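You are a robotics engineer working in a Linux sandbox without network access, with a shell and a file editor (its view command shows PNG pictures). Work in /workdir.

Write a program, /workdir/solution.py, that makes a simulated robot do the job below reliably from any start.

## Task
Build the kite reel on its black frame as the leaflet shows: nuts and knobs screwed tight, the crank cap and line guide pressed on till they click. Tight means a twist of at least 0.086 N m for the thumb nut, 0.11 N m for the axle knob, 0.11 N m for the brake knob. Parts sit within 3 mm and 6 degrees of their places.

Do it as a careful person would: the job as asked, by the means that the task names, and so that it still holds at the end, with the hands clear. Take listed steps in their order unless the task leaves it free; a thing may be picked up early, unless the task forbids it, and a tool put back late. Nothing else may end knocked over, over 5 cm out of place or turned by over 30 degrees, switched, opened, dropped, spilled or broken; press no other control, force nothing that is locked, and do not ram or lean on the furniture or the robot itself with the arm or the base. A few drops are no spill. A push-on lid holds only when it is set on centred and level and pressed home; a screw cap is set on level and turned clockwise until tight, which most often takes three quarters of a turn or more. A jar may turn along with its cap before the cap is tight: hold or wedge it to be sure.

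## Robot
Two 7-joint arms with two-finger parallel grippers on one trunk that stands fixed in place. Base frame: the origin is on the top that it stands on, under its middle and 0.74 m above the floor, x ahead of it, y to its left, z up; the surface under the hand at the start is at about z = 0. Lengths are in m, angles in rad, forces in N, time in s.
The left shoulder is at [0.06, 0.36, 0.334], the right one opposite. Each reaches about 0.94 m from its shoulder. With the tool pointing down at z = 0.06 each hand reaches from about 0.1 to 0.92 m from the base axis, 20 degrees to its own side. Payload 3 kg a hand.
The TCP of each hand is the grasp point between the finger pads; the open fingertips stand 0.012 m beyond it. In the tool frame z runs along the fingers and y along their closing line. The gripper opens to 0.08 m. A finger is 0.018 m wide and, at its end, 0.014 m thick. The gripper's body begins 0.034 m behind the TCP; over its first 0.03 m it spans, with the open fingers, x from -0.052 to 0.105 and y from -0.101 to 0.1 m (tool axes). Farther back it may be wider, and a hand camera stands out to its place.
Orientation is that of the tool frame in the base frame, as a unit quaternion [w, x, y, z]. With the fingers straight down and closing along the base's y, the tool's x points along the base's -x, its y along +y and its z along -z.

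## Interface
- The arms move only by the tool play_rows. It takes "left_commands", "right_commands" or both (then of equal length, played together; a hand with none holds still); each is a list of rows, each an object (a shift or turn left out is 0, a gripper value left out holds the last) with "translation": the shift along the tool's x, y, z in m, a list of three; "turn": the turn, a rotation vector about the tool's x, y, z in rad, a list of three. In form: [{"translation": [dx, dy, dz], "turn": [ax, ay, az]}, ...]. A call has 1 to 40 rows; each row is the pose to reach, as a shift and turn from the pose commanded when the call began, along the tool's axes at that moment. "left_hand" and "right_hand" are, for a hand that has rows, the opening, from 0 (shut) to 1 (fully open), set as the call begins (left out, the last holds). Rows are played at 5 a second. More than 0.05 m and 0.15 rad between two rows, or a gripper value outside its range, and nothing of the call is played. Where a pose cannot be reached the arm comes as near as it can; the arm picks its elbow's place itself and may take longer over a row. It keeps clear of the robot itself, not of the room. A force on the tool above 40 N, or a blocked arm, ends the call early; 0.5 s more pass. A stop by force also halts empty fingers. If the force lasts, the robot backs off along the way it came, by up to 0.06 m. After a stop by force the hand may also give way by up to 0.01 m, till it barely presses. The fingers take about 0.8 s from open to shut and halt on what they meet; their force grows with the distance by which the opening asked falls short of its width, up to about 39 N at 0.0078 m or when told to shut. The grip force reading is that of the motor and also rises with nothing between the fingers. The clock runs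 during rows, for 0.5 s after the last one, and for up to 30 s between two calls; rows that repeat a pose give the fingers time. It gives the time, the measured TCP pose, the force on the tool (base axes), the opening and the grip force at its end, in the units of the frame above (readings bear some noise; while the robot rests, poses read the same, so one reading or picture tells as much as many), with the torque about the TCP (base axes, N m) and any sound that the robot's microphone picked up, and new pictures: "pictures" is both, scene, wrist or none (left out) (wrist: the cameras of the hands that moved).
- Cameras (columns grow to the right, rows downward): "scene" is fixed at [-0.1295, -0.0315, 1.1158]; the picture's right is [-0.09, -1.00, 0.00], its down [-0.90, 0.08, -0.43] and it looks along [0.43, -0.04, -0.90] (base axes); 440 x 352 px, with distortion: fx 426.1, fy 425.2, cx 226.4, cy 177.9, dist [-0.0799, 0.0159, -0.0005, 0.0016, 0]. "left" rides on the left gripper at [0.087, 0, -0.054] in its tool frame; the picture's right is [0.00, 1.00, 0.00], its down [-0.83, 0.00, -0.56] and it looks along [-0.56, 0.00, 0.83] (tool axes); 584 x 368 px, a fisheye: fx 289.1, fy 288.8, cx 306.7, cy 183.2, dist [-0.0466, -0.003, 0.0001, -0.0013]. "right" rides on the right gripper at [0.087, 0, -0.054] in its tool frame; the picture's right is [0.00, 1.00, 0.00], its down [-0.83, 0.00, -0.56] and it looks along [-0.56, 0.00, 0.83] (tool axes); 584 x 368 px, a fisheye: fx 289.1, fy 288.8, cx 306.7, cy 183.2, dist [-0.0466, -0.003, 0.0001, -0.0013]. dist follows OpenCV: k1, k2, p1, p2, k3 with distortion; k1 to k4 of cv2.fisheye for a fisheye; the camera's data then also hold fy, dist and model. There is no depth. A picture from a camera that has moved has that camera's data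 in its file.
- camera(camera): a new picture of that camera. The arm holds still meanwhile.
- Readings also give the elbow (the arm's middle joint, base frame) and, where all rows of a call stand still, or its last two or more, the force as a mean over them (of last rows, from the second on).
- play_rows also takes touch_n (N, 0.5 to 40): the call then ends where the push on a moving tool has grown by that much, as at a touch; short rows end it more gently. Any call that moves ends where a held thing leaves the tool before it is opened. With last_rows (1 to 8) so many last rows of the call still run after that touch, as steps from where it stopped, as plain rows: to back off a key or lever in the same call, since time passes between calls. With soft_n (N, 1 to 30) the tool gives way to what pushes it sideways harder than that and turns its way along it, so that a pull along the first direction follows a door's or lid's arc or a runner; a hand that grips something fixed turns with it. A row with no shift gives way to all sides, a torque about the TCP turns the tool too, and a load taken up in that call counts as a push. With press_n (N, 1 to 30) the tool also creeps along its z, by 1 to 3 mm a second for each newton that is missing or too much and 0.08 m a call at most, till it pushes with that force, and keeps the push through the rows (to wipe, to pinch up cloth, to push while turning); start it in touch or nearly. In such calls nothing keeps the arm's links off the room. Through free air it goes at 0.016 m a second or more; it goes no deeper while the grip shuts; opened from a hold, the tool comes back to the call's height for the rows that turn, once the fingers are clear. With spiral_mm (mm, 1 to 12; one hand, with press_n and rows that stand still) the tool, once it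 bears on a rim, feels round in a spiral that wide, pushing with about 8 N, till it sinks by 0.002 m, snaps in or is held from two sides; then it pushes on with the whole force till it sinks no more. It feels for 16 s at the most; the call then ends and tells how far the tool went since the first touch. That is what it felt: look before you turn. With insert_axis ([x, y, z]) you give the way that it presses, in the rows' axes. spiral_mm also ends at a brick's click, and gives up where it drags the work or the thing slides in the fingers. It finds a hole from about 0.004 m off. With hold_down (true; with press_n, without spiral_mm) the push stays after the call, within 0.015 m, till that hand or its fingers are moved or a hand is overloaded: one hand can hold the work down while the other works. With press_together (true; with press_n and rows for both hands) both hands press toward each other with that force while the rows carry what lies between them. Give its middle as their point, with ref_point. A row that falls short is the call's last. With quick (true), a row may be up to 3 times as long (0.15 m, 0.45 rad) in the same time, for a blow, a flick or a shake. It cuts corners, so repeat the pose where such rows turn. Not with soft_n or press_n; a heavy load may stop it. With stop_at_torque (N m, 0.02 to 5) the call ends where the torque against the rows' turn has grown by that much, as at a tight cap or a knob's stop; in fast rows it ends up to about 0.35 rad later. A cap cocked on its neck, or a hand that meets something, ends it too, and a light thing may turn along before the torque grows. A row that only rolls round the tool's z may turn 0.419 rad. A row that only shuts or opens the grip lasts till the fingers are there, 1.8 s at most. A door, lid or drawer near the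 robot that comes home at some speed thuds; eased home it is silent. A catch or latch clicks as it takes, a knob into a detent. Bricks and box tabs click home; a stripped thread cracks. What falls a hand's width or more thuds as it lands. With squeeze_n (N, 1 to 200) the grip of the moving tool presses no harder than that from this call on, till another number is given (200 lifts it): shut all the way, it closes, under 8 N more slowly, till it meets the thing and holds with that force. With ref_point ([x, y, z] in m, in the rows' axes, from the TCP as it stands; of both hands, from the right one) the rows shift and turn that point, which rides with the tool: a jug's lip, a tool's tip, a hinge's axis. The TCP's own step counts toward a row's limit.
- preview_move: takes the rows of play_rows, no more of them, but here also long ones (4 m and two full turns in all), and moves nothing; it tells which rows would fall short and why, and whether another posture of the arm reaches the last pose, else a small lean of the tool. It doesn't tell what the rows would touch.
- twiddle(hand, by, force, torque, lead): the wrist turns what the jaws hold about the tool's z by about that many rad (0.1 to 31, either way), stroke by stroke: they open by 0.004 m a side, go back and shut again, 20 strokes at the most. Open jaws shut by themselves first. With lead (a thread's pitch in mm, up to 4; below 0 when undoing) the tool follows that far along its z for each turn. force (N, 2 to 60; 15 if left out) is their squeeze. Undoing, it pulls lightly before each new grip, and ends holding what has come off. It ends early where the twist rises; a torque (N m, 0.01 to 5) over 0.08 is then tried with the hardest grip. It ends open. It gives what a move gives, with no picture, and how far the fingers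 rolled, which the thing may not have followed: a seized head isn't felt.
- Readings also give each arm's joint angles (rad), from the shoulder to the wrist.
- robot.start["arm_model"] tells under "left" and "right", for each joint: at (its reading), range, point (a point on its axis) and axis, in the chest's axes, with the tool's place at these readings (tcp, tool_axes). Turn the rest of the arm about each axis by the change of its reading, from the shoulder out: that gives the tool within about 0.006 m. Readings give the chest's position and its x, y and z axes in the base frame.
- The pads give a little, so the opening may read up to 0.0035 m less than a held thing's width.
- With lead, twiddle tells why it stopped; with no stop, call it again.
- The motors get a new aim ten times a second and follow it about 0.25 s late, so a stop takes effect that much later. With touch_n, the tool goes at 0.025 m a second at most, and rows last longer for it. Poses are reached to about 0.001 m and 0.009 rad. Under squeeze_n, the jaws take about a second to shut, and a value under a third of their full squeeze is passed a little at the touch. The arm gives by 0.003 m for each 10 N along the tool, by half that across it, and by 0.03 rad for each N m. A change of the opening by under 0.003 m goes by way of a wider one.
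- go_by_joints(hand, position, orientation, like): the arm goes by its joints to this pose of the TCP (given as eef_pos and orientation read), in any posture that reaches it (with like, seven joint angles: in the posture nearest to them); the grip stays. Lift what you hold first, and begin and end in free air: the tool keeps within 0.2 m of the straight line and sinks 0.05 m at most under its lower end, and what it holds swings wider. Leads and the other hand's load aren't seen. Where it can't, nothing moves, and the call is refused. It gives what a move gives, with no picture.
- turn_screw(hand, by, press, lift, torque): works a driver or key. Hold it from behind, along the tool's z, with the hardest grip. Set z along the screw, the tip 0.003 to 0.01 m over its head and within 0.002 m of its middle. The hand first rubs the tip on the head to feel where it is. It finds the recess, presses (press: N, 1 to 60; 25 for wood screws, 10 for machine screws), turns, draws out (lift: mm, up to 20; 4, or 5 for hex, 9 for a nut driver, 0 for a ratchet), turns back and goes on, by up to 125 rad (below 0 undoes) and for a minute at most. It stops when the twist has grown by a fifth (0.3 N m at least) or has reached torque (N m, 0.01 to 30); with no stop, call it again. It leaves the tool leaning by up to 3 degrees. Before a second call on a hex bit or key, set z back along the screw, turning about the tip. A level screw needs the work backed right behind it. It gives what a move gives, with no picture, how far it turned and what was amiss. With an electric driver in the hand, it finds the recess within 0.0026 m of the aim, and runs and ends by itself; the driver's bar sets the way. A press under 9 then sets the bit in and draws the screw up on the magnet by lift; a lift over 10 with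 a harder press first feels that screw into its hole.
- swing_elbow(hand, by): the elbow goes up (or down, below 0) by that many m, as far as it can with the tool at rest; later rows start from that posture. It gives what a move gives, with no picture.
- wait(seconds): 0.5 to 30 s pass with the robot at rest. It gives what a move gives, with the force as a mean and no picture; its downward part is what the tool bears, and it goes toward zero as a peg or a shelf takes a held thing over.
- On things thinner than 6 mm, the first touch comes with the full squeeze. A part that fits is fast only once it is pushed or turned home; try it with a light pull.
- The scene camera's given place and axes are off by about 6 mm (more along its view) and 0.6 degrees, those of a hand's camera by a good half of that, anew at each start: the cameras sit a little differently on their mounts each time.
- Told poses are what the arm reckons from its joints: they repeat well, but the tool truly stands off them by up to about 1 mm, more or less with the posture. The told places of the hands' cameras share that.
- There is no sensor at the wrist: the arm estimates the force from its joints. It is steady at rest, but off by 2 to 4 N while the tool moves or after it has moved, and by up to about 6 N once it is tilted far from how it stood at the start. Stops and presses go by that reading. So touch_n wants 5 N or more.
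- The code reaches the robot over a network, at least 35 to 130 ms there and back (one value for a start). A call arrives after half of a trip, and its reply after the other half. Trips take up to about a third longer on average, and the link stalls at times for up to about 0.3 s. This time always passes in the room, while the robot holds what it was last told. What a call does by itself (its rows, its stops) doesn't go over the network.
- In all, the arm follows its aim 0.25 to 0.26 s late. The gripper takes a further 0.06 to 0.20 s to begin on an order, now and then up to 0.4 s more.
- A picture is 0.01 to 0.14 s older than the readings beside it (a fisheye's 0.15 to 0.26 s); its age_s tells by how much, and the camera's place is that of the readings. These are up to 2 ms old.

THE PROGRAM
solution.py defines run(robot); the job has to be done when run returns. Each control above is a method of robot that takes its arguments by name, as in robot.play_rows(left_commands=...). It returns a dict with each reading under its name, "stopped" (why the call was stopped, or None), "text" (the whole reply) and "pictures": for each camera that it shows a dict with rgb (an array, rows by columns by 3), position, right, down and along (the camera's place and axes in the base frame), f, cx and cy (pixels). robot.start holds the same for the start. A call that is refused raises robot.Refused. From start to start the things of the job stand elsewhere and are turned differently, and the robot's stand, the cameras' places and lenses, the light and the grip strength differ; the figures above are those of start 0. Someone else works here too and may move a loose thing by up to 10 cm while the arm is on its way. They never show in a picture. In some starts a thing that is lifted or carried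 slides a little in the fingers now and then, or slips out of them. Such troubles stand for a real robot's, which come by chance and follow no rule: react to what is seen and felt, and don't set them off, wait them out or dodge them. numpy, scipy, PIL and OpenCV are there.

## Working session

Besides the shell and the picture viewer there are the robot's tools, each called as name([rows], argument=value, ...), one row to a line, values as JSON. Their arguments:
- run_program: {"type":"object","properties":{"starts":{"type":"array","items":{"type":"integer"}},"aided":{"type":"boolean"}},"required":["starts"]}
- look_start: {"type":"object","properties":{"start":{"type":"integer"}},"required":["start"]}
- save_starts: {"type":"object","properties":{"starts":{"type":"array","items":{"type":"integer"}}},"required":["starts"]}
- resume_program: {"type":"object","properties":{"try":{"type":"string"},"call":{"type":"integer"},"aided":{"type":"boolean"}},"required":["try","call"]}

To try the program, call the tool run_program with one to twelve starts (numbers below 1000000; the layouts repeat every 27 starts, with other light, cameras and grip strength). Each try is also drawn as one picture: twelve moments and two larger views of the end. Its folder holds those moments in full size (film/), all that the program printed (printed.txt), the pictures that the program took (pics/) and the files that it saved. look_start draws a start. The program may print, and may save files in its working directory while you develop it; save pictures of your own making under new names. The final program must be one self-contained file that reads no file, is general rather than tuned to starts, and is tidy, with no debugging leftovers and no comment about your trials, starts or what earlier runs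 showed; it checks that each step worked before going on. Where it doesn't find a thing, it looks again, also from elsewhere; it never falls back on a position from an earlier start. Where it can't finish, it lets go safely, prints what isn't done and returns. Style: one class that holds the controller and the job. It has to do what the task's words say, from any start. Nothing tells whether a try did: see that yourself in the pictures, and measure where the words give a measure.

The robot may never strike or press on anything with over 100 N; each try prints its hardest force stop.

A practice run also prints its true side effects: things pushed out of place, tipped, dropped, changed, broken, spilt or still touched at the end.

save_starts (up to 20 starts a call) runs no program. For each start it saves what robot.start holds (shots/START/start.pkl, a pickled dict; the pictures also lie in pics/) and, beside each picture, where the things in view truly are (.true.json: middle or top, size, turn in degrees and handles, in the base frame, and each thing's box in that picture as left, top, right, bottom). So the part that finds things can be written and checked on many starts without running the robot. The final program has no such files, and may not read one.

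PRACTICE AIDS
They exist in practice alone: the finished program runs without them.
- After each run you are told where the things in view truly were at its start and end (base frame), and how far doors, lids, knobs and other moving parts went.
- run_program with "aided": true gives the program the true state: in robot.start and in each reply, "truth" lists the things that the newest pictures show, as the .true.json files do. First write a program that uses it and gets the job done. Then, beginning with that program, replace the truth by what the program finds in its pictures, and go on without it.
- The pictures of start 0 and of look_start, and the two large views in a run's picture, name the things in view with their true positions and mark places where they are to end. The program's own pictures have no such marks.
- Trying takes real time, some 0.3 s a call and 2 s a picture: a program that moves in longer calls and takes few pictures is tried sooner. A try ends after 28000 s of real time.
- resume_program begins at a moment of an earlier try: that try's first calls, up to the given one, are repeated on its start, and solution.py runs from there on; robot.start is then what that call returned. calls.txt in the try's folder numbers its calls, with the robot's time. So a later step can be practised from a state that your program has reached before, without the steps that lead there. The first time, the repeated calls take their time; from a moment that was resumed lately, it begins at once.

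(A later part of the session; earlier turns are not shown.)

run_program(starts=[15,24,1,14], aided=true)

```text
start 15: the program ran to its end; ended at 1050 s after 736 calls; force stops 0; side effects: none; picture: runs/030_start15/film.png
truly, at the start (base frame, m): reel spacer middle [0.254, -0.159, 0.005], turned -98.0 degrees; studded flange middle [0.43, 0.295, 0.022], turned -83.0 degrees; line spool middle [0.296, 0.55, 0.013], turned 11.0 degrees; crank flange middle [0.431, -0.431, 0.023], turned -94.0 degrees; ball bearing middle [0.096, 0.142, 0.004], turned 54.0 degrees; ball bearing middle [0.168, 0.086, 0.004], turned 4.0 degrees; crank grip middle [0.363, 0.441, 0.017], turned 45.0 degrees; thumb nut middle [0.414, -0.322, 0.009], turned -163.0 degrees; thumb nut middle [0.4, -0.079, 0.009], turned 22.0 degrees; thumb nut middle [0.028, -0.199, 0.009], turned 140.0 degrees; axle knob middle [0.26, -0.256, 0.01], turned 42.0 degrees; brake knob middle [0.171, -0.246, 0.011], turned -40.0 degrees; line guide middle [0.415, -0.025, 0.02], turned 13.0 degrees; leaflet middle [0.612, -0.026, 0.133], turned -84.0 degrees; reel frame middle [0.335, -0.007, 0.048], turned -90.0 degrees
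truly, at the end (base frame, m): studded flange middle [0.335, 0.041, 0.052], turned -51.0 degrees; crank flange middle [0.335, 0.04, 0.083], turned -170.0 degrees; ball bearing middle [0.531, -0.23, 0.011], turned -84.0 degrees; crank grip middle [0.402, 0.184, 0.009], turned -12.0 degrees; thumb nut middle [0.305, 0.068, 0.074], turned 128.0 degrees; thumb nut middle [0.219, -0.158, 0.009], turned -173.0 degrees; thumb nut middle [0.366, 0.066, 0.077], turned -142.0 degrees; axle knob middle [0.352, 0.049, 0.09], turned -160.0 degrees; brake knob middle [0.358, -0.003, 0.075], turned -136.0 degrees; crank cap middle [0.268, 0.197, 0.006], turned -81.0 degrees; line guide middle [0.415, -0.025, 0.02], turned 13.0 degrees; reel frame middle [0.335, -0.007, 0.048], turned -90.0 degrees; leaflet middle [0.612, -0.026, 0.133], turned -84.0 degrees; small hub middle [0.26, 0.96, 0.02], turned -80.0 degrees

start 24: the program ran to its end; ended at 1357 s after 925 calls; force stops 0; side effects: none; picture: runs/030_start24/film.png
truly, at the start (base frame, m): reel spacer middle [0.403, -0.095, 0.005], turned 153.0 degrees; studded flange middle [0.319, 0.183, 0.022], turned -14.0 degrees; line spool middle [0.422, 0.392, 0.013], turned 38.0 degrees; crank flange middle [0.468, -0.479, 0.023], turned -17.0 degrees; ball bearing middle [0.207, -0.064, 0.004], turned -126.0 degrees; ball bearing middle [0.272, -0.576, 0.004], turned -89.0 degrees; crank grip middle [0.302, 0.365, 0.017], turned 84.0 degrees; thumb nut middle [0.422, -0.219, 0.009], turned -62.0 degrees; thumb nut middle [0.1, -0.199, 0.009], turned 100.0 degrees; thumb nut middle [0.434, -0.151, 0.009], turned -18.0 degrees; axle knob middle [0.377, -0.336, 0.01], turned 88.0 degrees; brake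 knob middle [0.251, -0.207, 0.011], turned 72.0 degrees; crank cap middle [0.138, 0.209, 0.006], turned -64.0 degrees; line guide middle [0.415, 0.055, 0.02], turned -152.0 degrees; leaflet middle [0.608, -0.01, 0.133], turned -94.0 degrees; reel frame middle [0.335, -0.107, 0.048], turned -90.0 degrees
truly, at the end (base frame, m): reel spacer middle [0.403, -0.095, 0.005], turned 153.0 degrees; studded flange middle [0.319, 0.183, 0.022], turned -14.0 degrees; line spool middle [0.422, 0.392, 0.013], turned 38.0 degrees; crank flange middle [0.468, -0.479, 0.023], turned -17.0 degrees; ball bearing middle [0.207, -0.064, 0.004], turned -126.0 degrees; ball bearing middle [0.272, -0.576, 0.004], turned -89.0 degrees; crank grip middle [0.451, -0.392, 0.009], turned -70.0 degrees; thumb nut middle [0.422, -0.219, 0.009], turned -62.0 degrees; thumb nut middle [0.1, -0.199, 0.009], turned 100.0 degrees; thumb nut middle [0.444, 0.101, 0.009], turned 18.0 degrees; axle knob middle [0.428, -0.276, 0.01], turned 63.0 degrees; brake knob middle [0.192, -0.205, 0.011], turned 66.0 degrees; crank cap middle [0.382, -0.384, 0.008], turned 175.0 degrees; line guide middle [0.445, -0.366, 0.006], turned -22.0 degrees; reel frame middle [0.335, -0.107, 0.048], turned -90.0 degrees; leaflet middle [0.608, -0.01, 0.133], turned -94.0 degrees

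start 1: the program ran to its end; ended at 903 s after 604 calls; force stops 0; side effects: none; picture: runs/030_start1/film.png
truly, at the start (base frame, m): reel spacer middle [0.166, -0.179, 0.005], turned 138.0 degrees; studded flange middle [0.353, 0.236, 0.022], turned -138.0 degrees; line spool middle [0.473, 0.43, 0.013], turned 101.0 degrees; crank flange middle [0.392, -0.409, 0.023], turned 14.0 degrees; ball bearing middle [0.176, 0.085, 0.004], turned 86.0 degrees; ball bearing middle [0.269, -0.274, 0.004], turned 166.0 degrees; crank grip middle [0.152, -0.008, 0.017], turned 127.0 degrees; thumb nut middle [0.277, -0.326, 0.009], turned 72.0 degrees; thumb nut middle [0.27, -0.18, 0.009], turned -147.0 degrees; axle knob middle [0.192, -0.414, 0.01], turned 24.0 degrees; brake knob middle [0.502, -0.616, 0.011], turned 20.0 degrees; line guide middle [0.437, -0.059, 0.02], turned 57.0 degrees; leaflet middle [0.624, -0.072, 0.133], turned -86.0 degrees; reel frame middle [0.335, -0.107, 0.048], turned -90.0 degrees
truly, at the end (base frame, m): reel spacer middle [0.166, -0.179, 0.005], turned 138.0 degrees; studded flange middle [0.353, 0.236, 0.022], turned -138.0 degrees; line spool middle [0.473, 0.43, 0.013], turned 101.0 degrees; crank flange middle [0.392, -0.409, 0.023], turned 14.0 degrees; ball bearing middle [0.176, 0.085, 0.004], turned 86.0 degrees; ball bearing middle [0.269, -0.274, 0.004], turned 166.0 degrees; crank grip middle [0.484, -0.335, 0.009], turned -157.0 degrees; thumb nut middle [0.382, -0.038, 0.01], turned -30.0 degrees; thumb nut middle [0.439, 0.059, 0.009], turned -146.0 degrees; axle knob middle [0.192, -0.414, 0.01], turned 24.0 degrees; brake knob middle [0.279, -0.07, 0.014], turned -46.0 degrees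; line guide middle [0.475, 0.181, 0.006], turned -123.0 degrees; leaflet middle [0.624, -0.072, 0.133], turned -86.0 degrees; reel frame middle [0.335, -0.107, 0.048], turned -90.0 degrees

start 14: the program ran to its end; ended at 1392 s after 934 calls; force stops 0; side effects: none; picture: runs/030_start14/film.png
truly, at the start (base frame, m): studded flange middle [0.21, 0.491, 0.022], turned 106.0 degrees; line spool middle [0.422, 0.504, 0.013], turned -89.0 degrees; crank flange middle [0.138, -0.212, 0.023], turned 99.0 degrees; ball bearing middle [0.212, 0.111, 0.004], turned 145.0 degrees; ball bearing middle [0.399, -0.052, 0.004], turned 96.0 degrees; crank grip middle [0.204, 0.155, 0.017], turned -144.0 degrees; thumb nut middle [0.406, 0.067, 0.009], turned -73.0 degrees; thumb nut middle [0.403, 0.023, 0.009], turned -116.0 degrees; axle knob middle [0.296, -0.205, 0.01], turned -90.0 degrees; brake knob middle [0.296, -0.104, 0.011], turned 24.0 degrees; crank cap middle [0.357, 0.288, 0.006], turned 83.0 degrees; line guide middle [0.234, -0.052, 0.02], turned 102.0 degrees; leaflet middle [0.565, 0.172, 0.133], turned -83.0 degrees; reel frame middle [0.285, 0.143, 0.048], turned -90.0 degrees
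truly, at the end (base frame, m): studded flange middle [0.21, 0.491, 0.022], turned 106.0 degrees; crank flange middle [0.138, -0.212, 0.023], turned 99.0 degrees; ball bearing middle [0.399, -0.052, 0.004], turned 96.0 degrees; crank grip middle [0.402, -0.26, 0.017], turned 9.0 degrees; thumb nut middle [0.372, -0.165, 0.009], turned -172.0 degrees; brake knob middle [0.273, 0.338, 0.011], turned 15.0 degrees; reel frame middle [0.285, 0.143, 0.048], turned -90.0 degrees
```

```bash
cd /workdir; for s in 24 1 14 15; do echo "-- $s"; grep -E 'DROP|RIGHT|NOT SEEN|!!|Error|no grip|  lean' runs/030_start$s/log.txt | sed 's/ t[0-9]* r[0-9]*$//; s/np.float64//g; s/np.//g; s/, /,/g; s/  */ /g;s/0\.0/.0/g' | cut -c1-130; done
```

```text
-- 24
DROP crank grip .0 (.0,[0.46,-0.3,.017],[.02,.02,.034],-171.0,0) #144
DROP crank grip .0 (.001,[0.481,-0.3,.017],[.02,.02,.034],-171.0,0) #183
!! the crank grip is no longer where it was
DROP line guide .0 (.001,[0.44,0.261,.02],[.012,.022,.04],-18.0,0) #239
DROP line guide .0 (.075,[0.445,-0.366,.006],[.012,.022,.04],-22.0,90) #283
RIGHT line guide [ 462.56 -376.35 5.4 -2094.4 1570.8 0. ]
 no grip
DROP thumb nut .0 (.004,[0.444,0.101,.009],[.019,.019,.017],18.0,0) #319
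!! the thumb nut is no longer where it was
!! the thumb nut is no longer where it was
DROP crank cap .0 (.001,[0.459,-0.279,.006],[.016,.016,.012],-169.0,0) #388
DROP crank cap .0 (.001,[0.481,-0.28,.006],[.016,.016,.012],-173.0,0) #427
!! the crank cap is no longer where it was
DROP axle knob .0 (.007,[0.442,0.253,.01],[.03,.03,.02],77.0,0) #479
DROP axle knob .0 (.009,[0.428,-0.276,.01],[.03,.03,.02],63.0,0) #519
!! the axle knob is no longer where it was
DROP brake knob .0 (.016,[0.424,0.262,.011],[.04,.04,.022],74.0,0) #569
DROP brake knob .0 (.0,[0.56,-0.34,.011],[.04,.04,.022],89.0,0) #611
DROP brake knob -1.1 (.051,[0.193,-0.203,.011],[.04,.04,.022],16.0,0) #653
!! the thumb nut is no longer where it was
DROP crank cap .0 (.004,[0.418,-0.156,.006],[.016,.016,.012],142.0,0) #710
DROP crank cap .0 (.0,[0.44,0.26,.006],[.016,.016,.012],118.0,0) #752
DROP crank cap -1.1 (.048,[0.382,-0.384,.008],[.016,.016,.012],175.0,88) #797
DROP brake knob .0 (.021,[0.437,0.281,.011],[.04,.04,.022],143.0,0) #832
DROP brake knob .0 (.001,[0.541,-0.3,.011],[.04,.04,.022],98.0,0) #877
DROP brake knob -1.1 (.053,[0.192,-0.205,.011],[.04,.04,.022],66.0,0) #917
-- 1
!! the brake knob is no longer where it was
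!! the right arm finds no way to its goal
!! the right arm finds no way to its goal
!! the right arm finds no way to its goal
DROP thumb nut .0 (.001,[0.439,.059,.009],[.019,.019,.017],-146.0,0) #177
!! the thumb nut is no longer where it was
DROP thumb nut -1.1 (.061,[0.534,0.271,.009],[.019,.019,.017],141.0,0) #236
RIGHT thumb nut [ 444.94 57.01 9.6 -1832.6 1570.8 0. ]
!! the thumb nut needs another grip
RIGHT thumb nut [ 446.63 57.44 9.6 -1744.89 1570.8 0. ]
 no grip
DROP line guide .0 (.051,[0.447,-0.251,.011],[.012,.022,.04],1.0,90) #290
RIGHT line guide [ 446.55 -231.7 10.5 -1570.8 0. 1570.8 ]
 lean ((0.6481722261604765),(.03569289509018126),True_)
RIGHTED ([0.44,-0.2,.02],18.0,0) #324
!! the crank grip is no longer where it was
DROP crank grip .0 (.002,[0.438,0.141,.017],[.02,.02,.034],-23.0,0) #372
DROP crank grip -1.1 (.06,[0.484,-0.335,.009],[.02,.02,.034],-157.0,90) #409
 NOT SEEN 414
DROP brake knob .0 (0.1,[0.279,-.07,.014],[.04,.04,.022],-46.0,115) #449
RIGHT brake knob [ 283.77 -61.67 19.27 -523.6 2000. 0. ]
 no grip
DROP thumb nut .0 (0.249,[0.382,-.038,.01],[.019,.019,.017],-3.0,90) #484
RIGHT thumb nut [ 443.97 55.36 9.6 -2094.4 1570.8 0. ]
 no grip
DROP line guide .0 (.002,[0.502,0.22,.02],[.012,.022,.04],-179.0,0) #526
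DROP line guide .0 (.002,[0.442,-0.199,.02],[.012,.022,.04],18.0,0) #563
DROP line guide -1.1 (.046,[0.475,0.181,.006],[.012,.022,.04],-123.0,90) #599
RIGHT line guide [ 486.62 196.91 5.4 -523.6 1570.8 0. ]
 no grip
-- 14
DROP thumb nut .0 (.009,[0.372,-0.165,.009],[.019,.019,.017],-172.0,0) #149
!! the thumb nut is no longer where it was
!! the thumb nut is no longer where it was
DROP crank cap .0 (.001,[0.421,-0.239,.006],[.016,.016,.012],76.0,0) #221
!! the crank cap is no longer where it was
DROP axle knob .0 (.051,[0.413,0.359,.01],[.03,.03,.02],-28.0,180) #274
RIGHT axle knob [ 414.62 358.54 19.2 0. 3141.59 0. ]
!! the fingers did not get down round the axle knob
RIGHT axle knob [ 413.47 359.13 19.2 0. 3141.59 0. ]
!! the fingers did not get down round the axle knob
RIGHT axle knob [ 413.74 359.08 19.2 0. 3141.59 0. ]
!! the fingers did not get down round the axle knob
RIGHT axle knob [ 413.49 359.16 19.2 0. 3141.59 0. ]
!! the fingers did not get down round the axle knob
RIGHT axle knob [ 413.51 359.21 19.2 0. 3141.59 0. ]
!! the fingers did not get down round the axle knob
DROP brake knob .0 (.001,[0.18,.021,.011],[.04,.04,.022],19.0,0) #398
DROP brake knob .0 (.003,[0.278,-0.138,.011],[.04,.04,.022],-15.0,0) #443
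!! the brake knob is no longer where it was
DROP crank grip .0 (.015,[0.462,-0.155,.017],[.02,.02,.034],-151.0,0) #501
DROP crank grip .0 (.001,[0.379,0.28,.017],[.02,.02,.034],-162.0,0) #540
DROP crank grip -1.1 (.065,[0.497,-0.194,.009],[.02,.02,.034],-146.0,90) #583
RIGHT crank grip [ 487.12 -179.33 9.9 523.6 1570.8 0. ]
 lean ((-1.1086718951325678),(.027036449140079535),False_)
RIGHTED ([0.521,-0.26,.017],8.0,180) #651
DROP line guide .0 (.047,[0.338,0.442,.011],[.012,.022,.04],2.0,90) #688
RIGHT line guide [ 344.81 424.18 10.5 1832.6 0. 1570.8 ]
 no grip
DROP crank cap .0 (.001,[0.359,0.301,.006],[.016,.016,.012],63.0,0) #728
!! the crank cap is no longer where it was
DROP brake knob .0 (.0,[0.18,.02,.011],[.04,.04,.022],22.0,0) #783
DROP brake knob .0 (.009,[0.409,-0.26,.011],[.04,.04,.022],-44.0,0) #819
DROP brake knob -1.1 (.05,[0.273,0.338,.011],[.04,.04,.022],15.0,0) #863
DROP crank grip .0 (.001,[0.401,-0.259,.017],[.02,.02,.034],-14.0,180) #904
!! the crank grip slipped out of the fingers
-- 15
DROP bearing post .0 (.021,[0.35,.071,.037],[.022,.022,.007],-127.0,180) #265
 NOT SEEN 272
DROP bearing post .0 (0.337,[0.531,-0.23,.011],[.022,.022,.007],-84.0,90) #304
 NOT SEEN 309
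DROP thumb nut post .0 (.015,[0.305,.069,.073],[.019,.019,.017],128.0,90) #469
 NOT SEEN 474
!! the thumb nut is no longer where it was
DROP thumb nut post .0 (.001,[0.366,.066,.077],[.019,.019,.017],-142.0,0) #515
 NOT SEEN 519
RIGHT thumb nut [ 395.09 -74.56 9.6 785.4 1570.8 0. ]
 lean ((-0.9533681591974236),(.016768000814017053),False_)
RIGHTED ([0.221,-.059,.01],12.0,90) #548
RIGHT thumb nut [ 228.18 -55.12 9.6 -1047.2 1570.8 0. ]
 lean ((-0.952641909415444),(.01671889352631017),False_)
RIGHTED ([0.219,-0.158,.009],-173.0,0) #585
RIGHT thumb nut [ 213.16 -63.26 9.6 2094.4 1570.8 0. ]
 no grip
DROP axle knob post .0 (.019,[0.353,.05,.09],[.03,.03,.02],-16.0,156) #625
 NOT SEEN 630
DROP crank grip post .0 (0.114,[0.402,0.184,.009],[.02,.02,.034],-12.0,90) #658
RIGHT crank grip [ 406.51 200.55 9.9 -261.8 1570.8 0. ]
 no grip
DROP crank cap post .0 None #698
DROP brake knob post .0 (.047,[0.358,-.003,.075],[.04,.04,.022],-136.0,180) #729
 NOT SEEN 735
```

```bash
cd /workdir; grep -h -E 'SEEN [0-9]+ [a-z]' runs/030_start*/log.txt | wc -l; for s in 14 1; do grep -h -E 'SEEN [0-9]+ [a-z]' runs/030_start$s/log.txt | sed 's/  */ /g; s/SEEN//' | awk -v s=$s '{print s,$0}' | cut -c1-120 | grep -v -E '0\. 0\. 0\.\].* 0$'; done | head -70; grep -A12 -m1 'RIGHT axle' runs/030_start14/log.txt | cut -c1-260
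```

```text
222
14   166 thumb nut [401.15 22.16 9.6 ] [-75. 90. 0.] 0.94 true [0.403, 0.023, 0.009] -116.0 0
14   166 thumb nut [403.31 65.2 9.6 ] [-45. 90. 0.] 0.98 true [0.406, 0.067, 0.009] -73.0 0
14   183 thumb nut [ 370.44 -165.6 9.6 ] [105. 90. 0.] 0.96 true [0.372, -0.165, 0.009] -172.0 0
14   226 thumb nut [400.39 20.55 9.6 ] [165. 90. 0.] 0.94 true [0.403, 0.023, 0.009] -116.0 0
14   238 thumb nut [ 371.45 -166.35 9.6 ] [15. 90. 0.] 0.94 true [0.372, -0.165, 0.009] -172.0 0
14   242 thumb nut [ 371. -166.79 9.6 ] [-15. 90. 0.] 0.97 true [0.372, -0.165, 0.009] -172.0 0
14   242 crank cap [ 419.14 -239.97 7.8 ] [-60. 90. 0.] 0.99 true [0.421, -0.239, 0.006] 76.0 0
14   252 thumb nut [ 370.54 -165.53 9.6 ] [105. 90. 0.] 0.95 true [0.372, -0.165, 0.009] -172.0 0
14   278 axle knob [414.62 358.54 9.6 ] [0. 0. 0.] 0.92 true [0.413, 0.359, 0.01] -28.0 180
14   288 axle knob [413.49 359.57 15. ] [-105. 90. 0.] 0.94 true [0.413, 0.359, 0.01] -28.0 180
14   308 axle knob [415.65 358.84 9.6 ] [0. 0. 0.] 0.93 true [0.413, 0.359, 0.01] -28.0 180
14   323 axle knob [415.48 358.86 9.6 ] [0. 0. 0.] 0.93 true [0.413, 0.359, 0.01] -28.0 180
14   337 axle knob [415.63 358.96 9.6 ] [0. 0. 0.] 0.94 true [0.413, 0.359, 0.01] -28.0 180
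14   351 axle knob [415.45 358.9 9.6 ] [0. 0. 0.] 0.94 true [0.413, 0.359, 0.01] -28.0 180
14   374 thumb nut [401.52 22.01 9.6 ] [135. 90. 0.] 0.96 true [0.403, 0.023, 0.009] -116.0 0
14   448 crank cap [ 419.26 -239.62 7.8 ] [-180. 90. 0.] 0.92 true [0.421, -0.239, 0.006] 76.0 0
14   460 thumb nut [401.14 21.6 9.6 ] [-45. 90. 0.] 0.97 true [0.403, 0.023, 0.009] -116.0 0
14   460 thumb nut [ 370.12 -165.17 9.6 ] [75. 90. 0.] 0.96 true [0.372, -0.165, 0.009] -172.0 0
14   506 thumb nut [400.92 20.94 9.6 ] [ 0. 90. 0.] 0.93 true [0.403, 0.023, 0.009] -116.0 0
14   557 axle knob [413.12 359.87 9.6 ] [0. 0. 0.] 0.94 true [0.413, 0.359, 0.01] -28.0 180
14   588 crank grip [ 495.54 -193.92 9.9 ] [30. 90. 0.] 0.85 true [0.497, -0.194, 0.009] -146.0 90
14   596 crank grip [ 497.86 -195.01 9.9 ] [-150. 90. 0.] 0.9 true [0.497, -0.194, 0.009] -146.0 90
14   596 thumb nut [ 374.03 -167.27 9.6 ] [-120. 90. 0.] 0.95 true [0.372, -0.165, 0.009] -172.0 0
14   600 crank grip [ 497.44 -195.1 9.9 ] [-150. 90. 0.] 0.9 true [0.497, -0.194, 0.009] -146.0 90
14   651 crank grip [ 519.51 -260.04 16.85] [0. 0. 0.] 0.86 true [0.521, -0.26, 0.017] 8.0 180
14   664 thumb nut [400.96 21.79 9.6 ] [-60. 90. 0.] 0.94 true [0.403, 0.023, 0.009] -116.0 0
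14   693 line guide [339.75 443.06 10.5 ] [105. 0. 90.] 0.82 true [0.338, 0.442, 0.011] 20.0 90
14   702 thumb nut [ 371.41 -166.01 9.6 ] [ 0. 90. 0.] 0.93 true [0.372, -0.165, 0.009] -172.0 0
14   706 thumb nut [ 371.06 -166.36 9.6 ] [-30. 90. 0.] 0.96 true [0.372, -0.165, 0.009] -172.0 0
14   733 axle knob [411.9 358.52 15. ] [90. 90. 0.] 0.93 true [0.413, 0.359, 0.01] -28.0 180
14   733 line guide [338.92 443.81 10.5 ] [105. 0. 90.] 0.89 true [0.338, 0.442, 0.011] 20.0 90
14   749 crank cap [356.42 300.54 7.8 ] [-90. 90. 0.] 0.96 true [0.359, 0.301, 0.006] 63.0 0
14   788 thumb nut [ 369.67 -164.35 9.6 ] [-120. 90. 0.] 0.9 true [0.372, -0.165, 0.009] -172.0 0
14   836 crank grip [ 519.8 -260.03 16.85] [0. 0. 0.] 0.92 true [0.521, -0.26, 0.017] 8.0 180
14   836 thumb nut [ 371.57 -165.92 9.6 ] [ 0. 90. 0.] 0.93 true [0.372, -0.165, 0.009] -172.0 0
14   840 thumb nut [ 370.78 -166.64 9.6 ] [-30. 90. 0.] 0.96 true [0.372, -0.165, 0.009] -172.0 0
14   871 line guide [337.07 442.11 10.5 ] [105. 0. 90.] 0.93 true [0.338, 0.442, 0.011] 20.0 90
14   880 crank grip [ 519.31 -260.47 16.85] [0. 0. 0.] 0.91 true [0.521, -0.26, 0.017] 8.0 180
14   884 crank grip [ 519.73 -259.92 16.85] [0. 0. 0.] 0.91 true [0.521, -0.26, 0.017] 8.0 180
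14   909 crank grip [ 400. -259.92 16.85] [0. 0. 0.] 0.93 true [0.401, -0.259, 0.017] -14.0 180
14   921 crank grip [ 400.77 -258.9 16.85] [0. 0. 0.] 0.92 true [0.401, -0.259, 0.017] -14.0 180
14   925 crank grip [ 401.48 -259.49 16.85] [0. 0. 0.] 0.92 true [0.401, -0.259, 0.017] -14.0 180
1   198 thumb nut [437.26 59.07 9.6 ] [-105. 90. 0.] 0.97 true [0.439, 0.059, 0.009] -146.0 0
1   253 thumb nut [438.67 59.17 9.6 ] [-105. 90. 0.] 0.95 true [0.439, 0.059, 0.009] -146.0 0
1   257 thumb nut [437.84 59.08 9.6 ] [75. 90. 0.] 0.94 true [0.439, 0.059, 0.009] -146.0 0
1   295 line guide [ 446.55 -251.25 10.5 ] [-90. 0. 90.] 0.87 true [0.447, -0.251, 0.011] 1.0 90
1   303 line guide [ 445.69 -249.35 10.5 ] [-90. 0. 90.] 0.87 true [0.447, -0.251, 0.011] 1.0 90
1   307 line guide [ 446.58 -251.98 10.5 ] [-90. 0. 90.] 0.78 true [0.447, -0.251, 0.011] 1.0 90
1   377 thumb nut [525.24 274.29 9.6 ] [135. 90. 0.] 0.98 true [0.534, 0.271, 0.009] 141.0 0
1   391 thumb nut [437.09 59.33 9.6 ] [-120. 90. 0.] 0.94 true [0.439, 0.059, 0.009] -146.0 0
1   414 line guide [ 439.67 -199.45 19.55] [91. 0. 0.] 0.96 true [0.44, -0.2, 0.02] 180.0 0
1   454 brake knob [278.97 -69.98 14.88] [-30. 115. 0.] 0.84 true [0.279, -0.07, 0.014] -46.0 115
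1   489 crank grip [ 481.32 -337.88 9.9 ] [-165. 90. 0.] 0.86 true [0.484, -0.335, 0.009] -157.0 90
1   489 thumb nut [381.52 -38.23 9.6 ] [-120. 90. 0.] 0.92 true [0.382, -0.038, 0.01] -30.0 90
1   501 crank grip [ 493.25 -334.77 9.9 ] [-150. 90. 0.] 0.89 true [0.484, -0.335, 0.009] -157.0 90
1   501 line guide [ 440.61 -203.56 19.55] [92. 0. 0.] 0.9 true [0.44, -0.2, 0.02] 180.0 0
1   505 crank grip [ 492.39 -331.96 9.9 ] [-150. 90. 0.] 0.88 true [0.484, -0.335, 0.009] -157.0 90
1   505 line guide [ 440.37 -200.4 19.55] [92. 0. 0.] 0.95 true [0.44, -0.2, 0.02] 180.0 0
1   531 line guide [502.07 218.06 19.55] [93. 0. 0.] 0.92 true [0.502, 0.22, 0.02] -179.0 0
1   543 line guide [501.62 218.98 19.55] [89. 0. 0.] 0.95 true [0.502, 0.22, 0.02] -179.0 0
1   547 line guide [501.41 219.17 19.55] [89. 0. 0.] 0.97 true [0.502, 0.22, 0.02] -179.0 0
1   567 crank grip [ 481.67 -336.71 9.9 ] [-165. 90. 0.] 0.87 true [0.484, -0.335, 0.009] -157.0 90
1   567 thumb nut [381.82 -37.19 9.6 ] [150. 90. 0.] 0.91 true [0.382, -0.038, 0.01] -30.0 90
1   567 line guide [ 440.67 -199.05 19.55] [89. 0. 0.] 0.9 true [0.442, -0.199, 0.02] 180.0 0
1   578 crank grip [ 493.46 -334.79 9.9 ] [-150. 90. 0.] 0.88 true [0.484, -0.335, 0.009] -157.0 90
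1   578 line guide [ 441.98 -202.13 19.55] [92. 0. 0.] 0.92 true [0.442, -0.199, 0.02] 180.0 0
1   582 crank grip [ 492.32 -331.62 9.9 ] [-150. 90. 0.] 0.91 true [0.484, -0.335, 0.009] -157.0 90
1   582 line guide [ 442.59 -199.34 19.55] [91. 0. 0.] 0.97 true [0.442, -0.199, 0.02] 180.0 0
1   604 line guide [476.85 179.98 5.4 ] [-30. 90. 0.] 0.95 true [0.475, 0.181, 0.006] -123.0 90
RIGHT axle knob [ 414.62  358.54   19.2     0.   3141.59    0.  ]
 pick axle knob [414.62 358.54  19.2    0.  ] left yaw -15 lean 0.42 open 0.044 #278 t417 r393
    SEEN 288 axle knob [413.49 359.57  15.  ] [-105.   90.    0.] 0.94 true [0.413, 0.359, 0.01] -28.0 180
    fit find_again [288, 292] [-0.02 -0.45  1.21  0.  ] 0.67
   #300 play_rows {'touch_n': 10} [411.3 360.2  58. ] F [-0.6, -0.7, 2.6] T [-0.01, -0.09, 0.06] w 0.0442 left hand out of reach, approached as far as the arm can: row 1 (row 1: joint 4, 6 at its end (1 is at the shoulder); short by 0.006 m and 0.0 rad)
!! the fingers did not get down round the axle knob
RIGHT axle knob [ 413.47  359.13   19.2     0.   3141.59    0.  ]
 pick axle knob [413.47 359.13  19.2    0.  ] left yaw -15 lean 0.42 open 0.044 #301 t447 r418
    SEEN 308 axle knob [415.65 358.84   9.6 ] [0. 0. 0.] 0.93 true [0.413, 0.359, 0.01] -28.0 180
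    fit find_again [308, 312] [0.08 0.25 0.8  0.  ] 0.57
   #315 play_rows {'touch_n': 10} [412.8 360.2  56.9] F [-1.1, -3.2, 3.3] T [0.25, -0.15, 0.12] w 0.0442 left hand out of reach, approached as far as the arm can: row 1 (row 1: joint 4, 6 at its end (1 is at the shoulder); short by 0.005 m and 0.0 rad)
!! the fingers did not get down round the axle knob
RIGHT axle knob [ 413.74  359.08   19.2     0.   3141.59    0.  ]
```

```bash
cd /workdir; ls; ls src dev tools runs | head -150; wc -l src/*
```

```text
dev
pics
runs
shots
solution.py
src
start0
tools
view
dev:
collect.py
conf.py
exp1.py
exp2.py
exp3.py
full.py
layouts.pkl
probe.py
proxy.py
survey.py
truth0.pkl
truths.pkl

runs:
002_start1
004_start0
005_start0
006_start0
007_start0
008_start0
008_start13
008_start18
009_start0
010_start0
011_start0
012_start0
013_start0
014_start0
015_start0
016_start0
017_start0
018_start0
018_start4
018_start7
019_start0
020_start0
021_start0
022_start0
023_start0
023_start27
023_start54
024_start0
024_start27
024_start54
025_start1
025_start11
025_start14
025_start15
025_start16
025_start17
025_start19
025_start2
025_start22
025_start6
025_start7
025_start8
026_start0
026_start14
026_start16
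026_start2
027_start0
027_start14
027_start16
027_start2
028_start0
028_start11
028_start15
028_start24
029_start1
029_start14
029_start15
029_start24
030_start1
030_start14
030_start15
030_start24

src:
a_head.py
b_shapes.py
c_job.py
c_robot.py
d_geom.py
e_kin.py
k_class.py
m_motion.py
v_vision.py
w_find.py
x_plan.py
x_skills.py
z_job.py

tools:
_a.py
base.py
build.py
caltest.py
cam.py
colstat.py
dims.py
ed.py
fdims.py
gj.py
jseq.py
kin.py
lay.py
mkviews.py
mont.py
off.py
pdims.py
pic.py
plantest.py
refs.py
seq.py
side.py
slides.py
sv.py
truth.py
tz.py
vt.py
   19 src/a_head.py
   33 src/b_shapes.py
   62 src/c_job.py
   28 src/c_robot.py
  168 src/d_geom.py
   73 src/e_kin.py
   20 src/k_class.py
  204 src/m_motion.py
  157 src/v_vision.py
  195 src/w_find.py
  124 src/x_plan.py
  354 src/x_skills.py
  174 src/z_job.py
 1611 total
```

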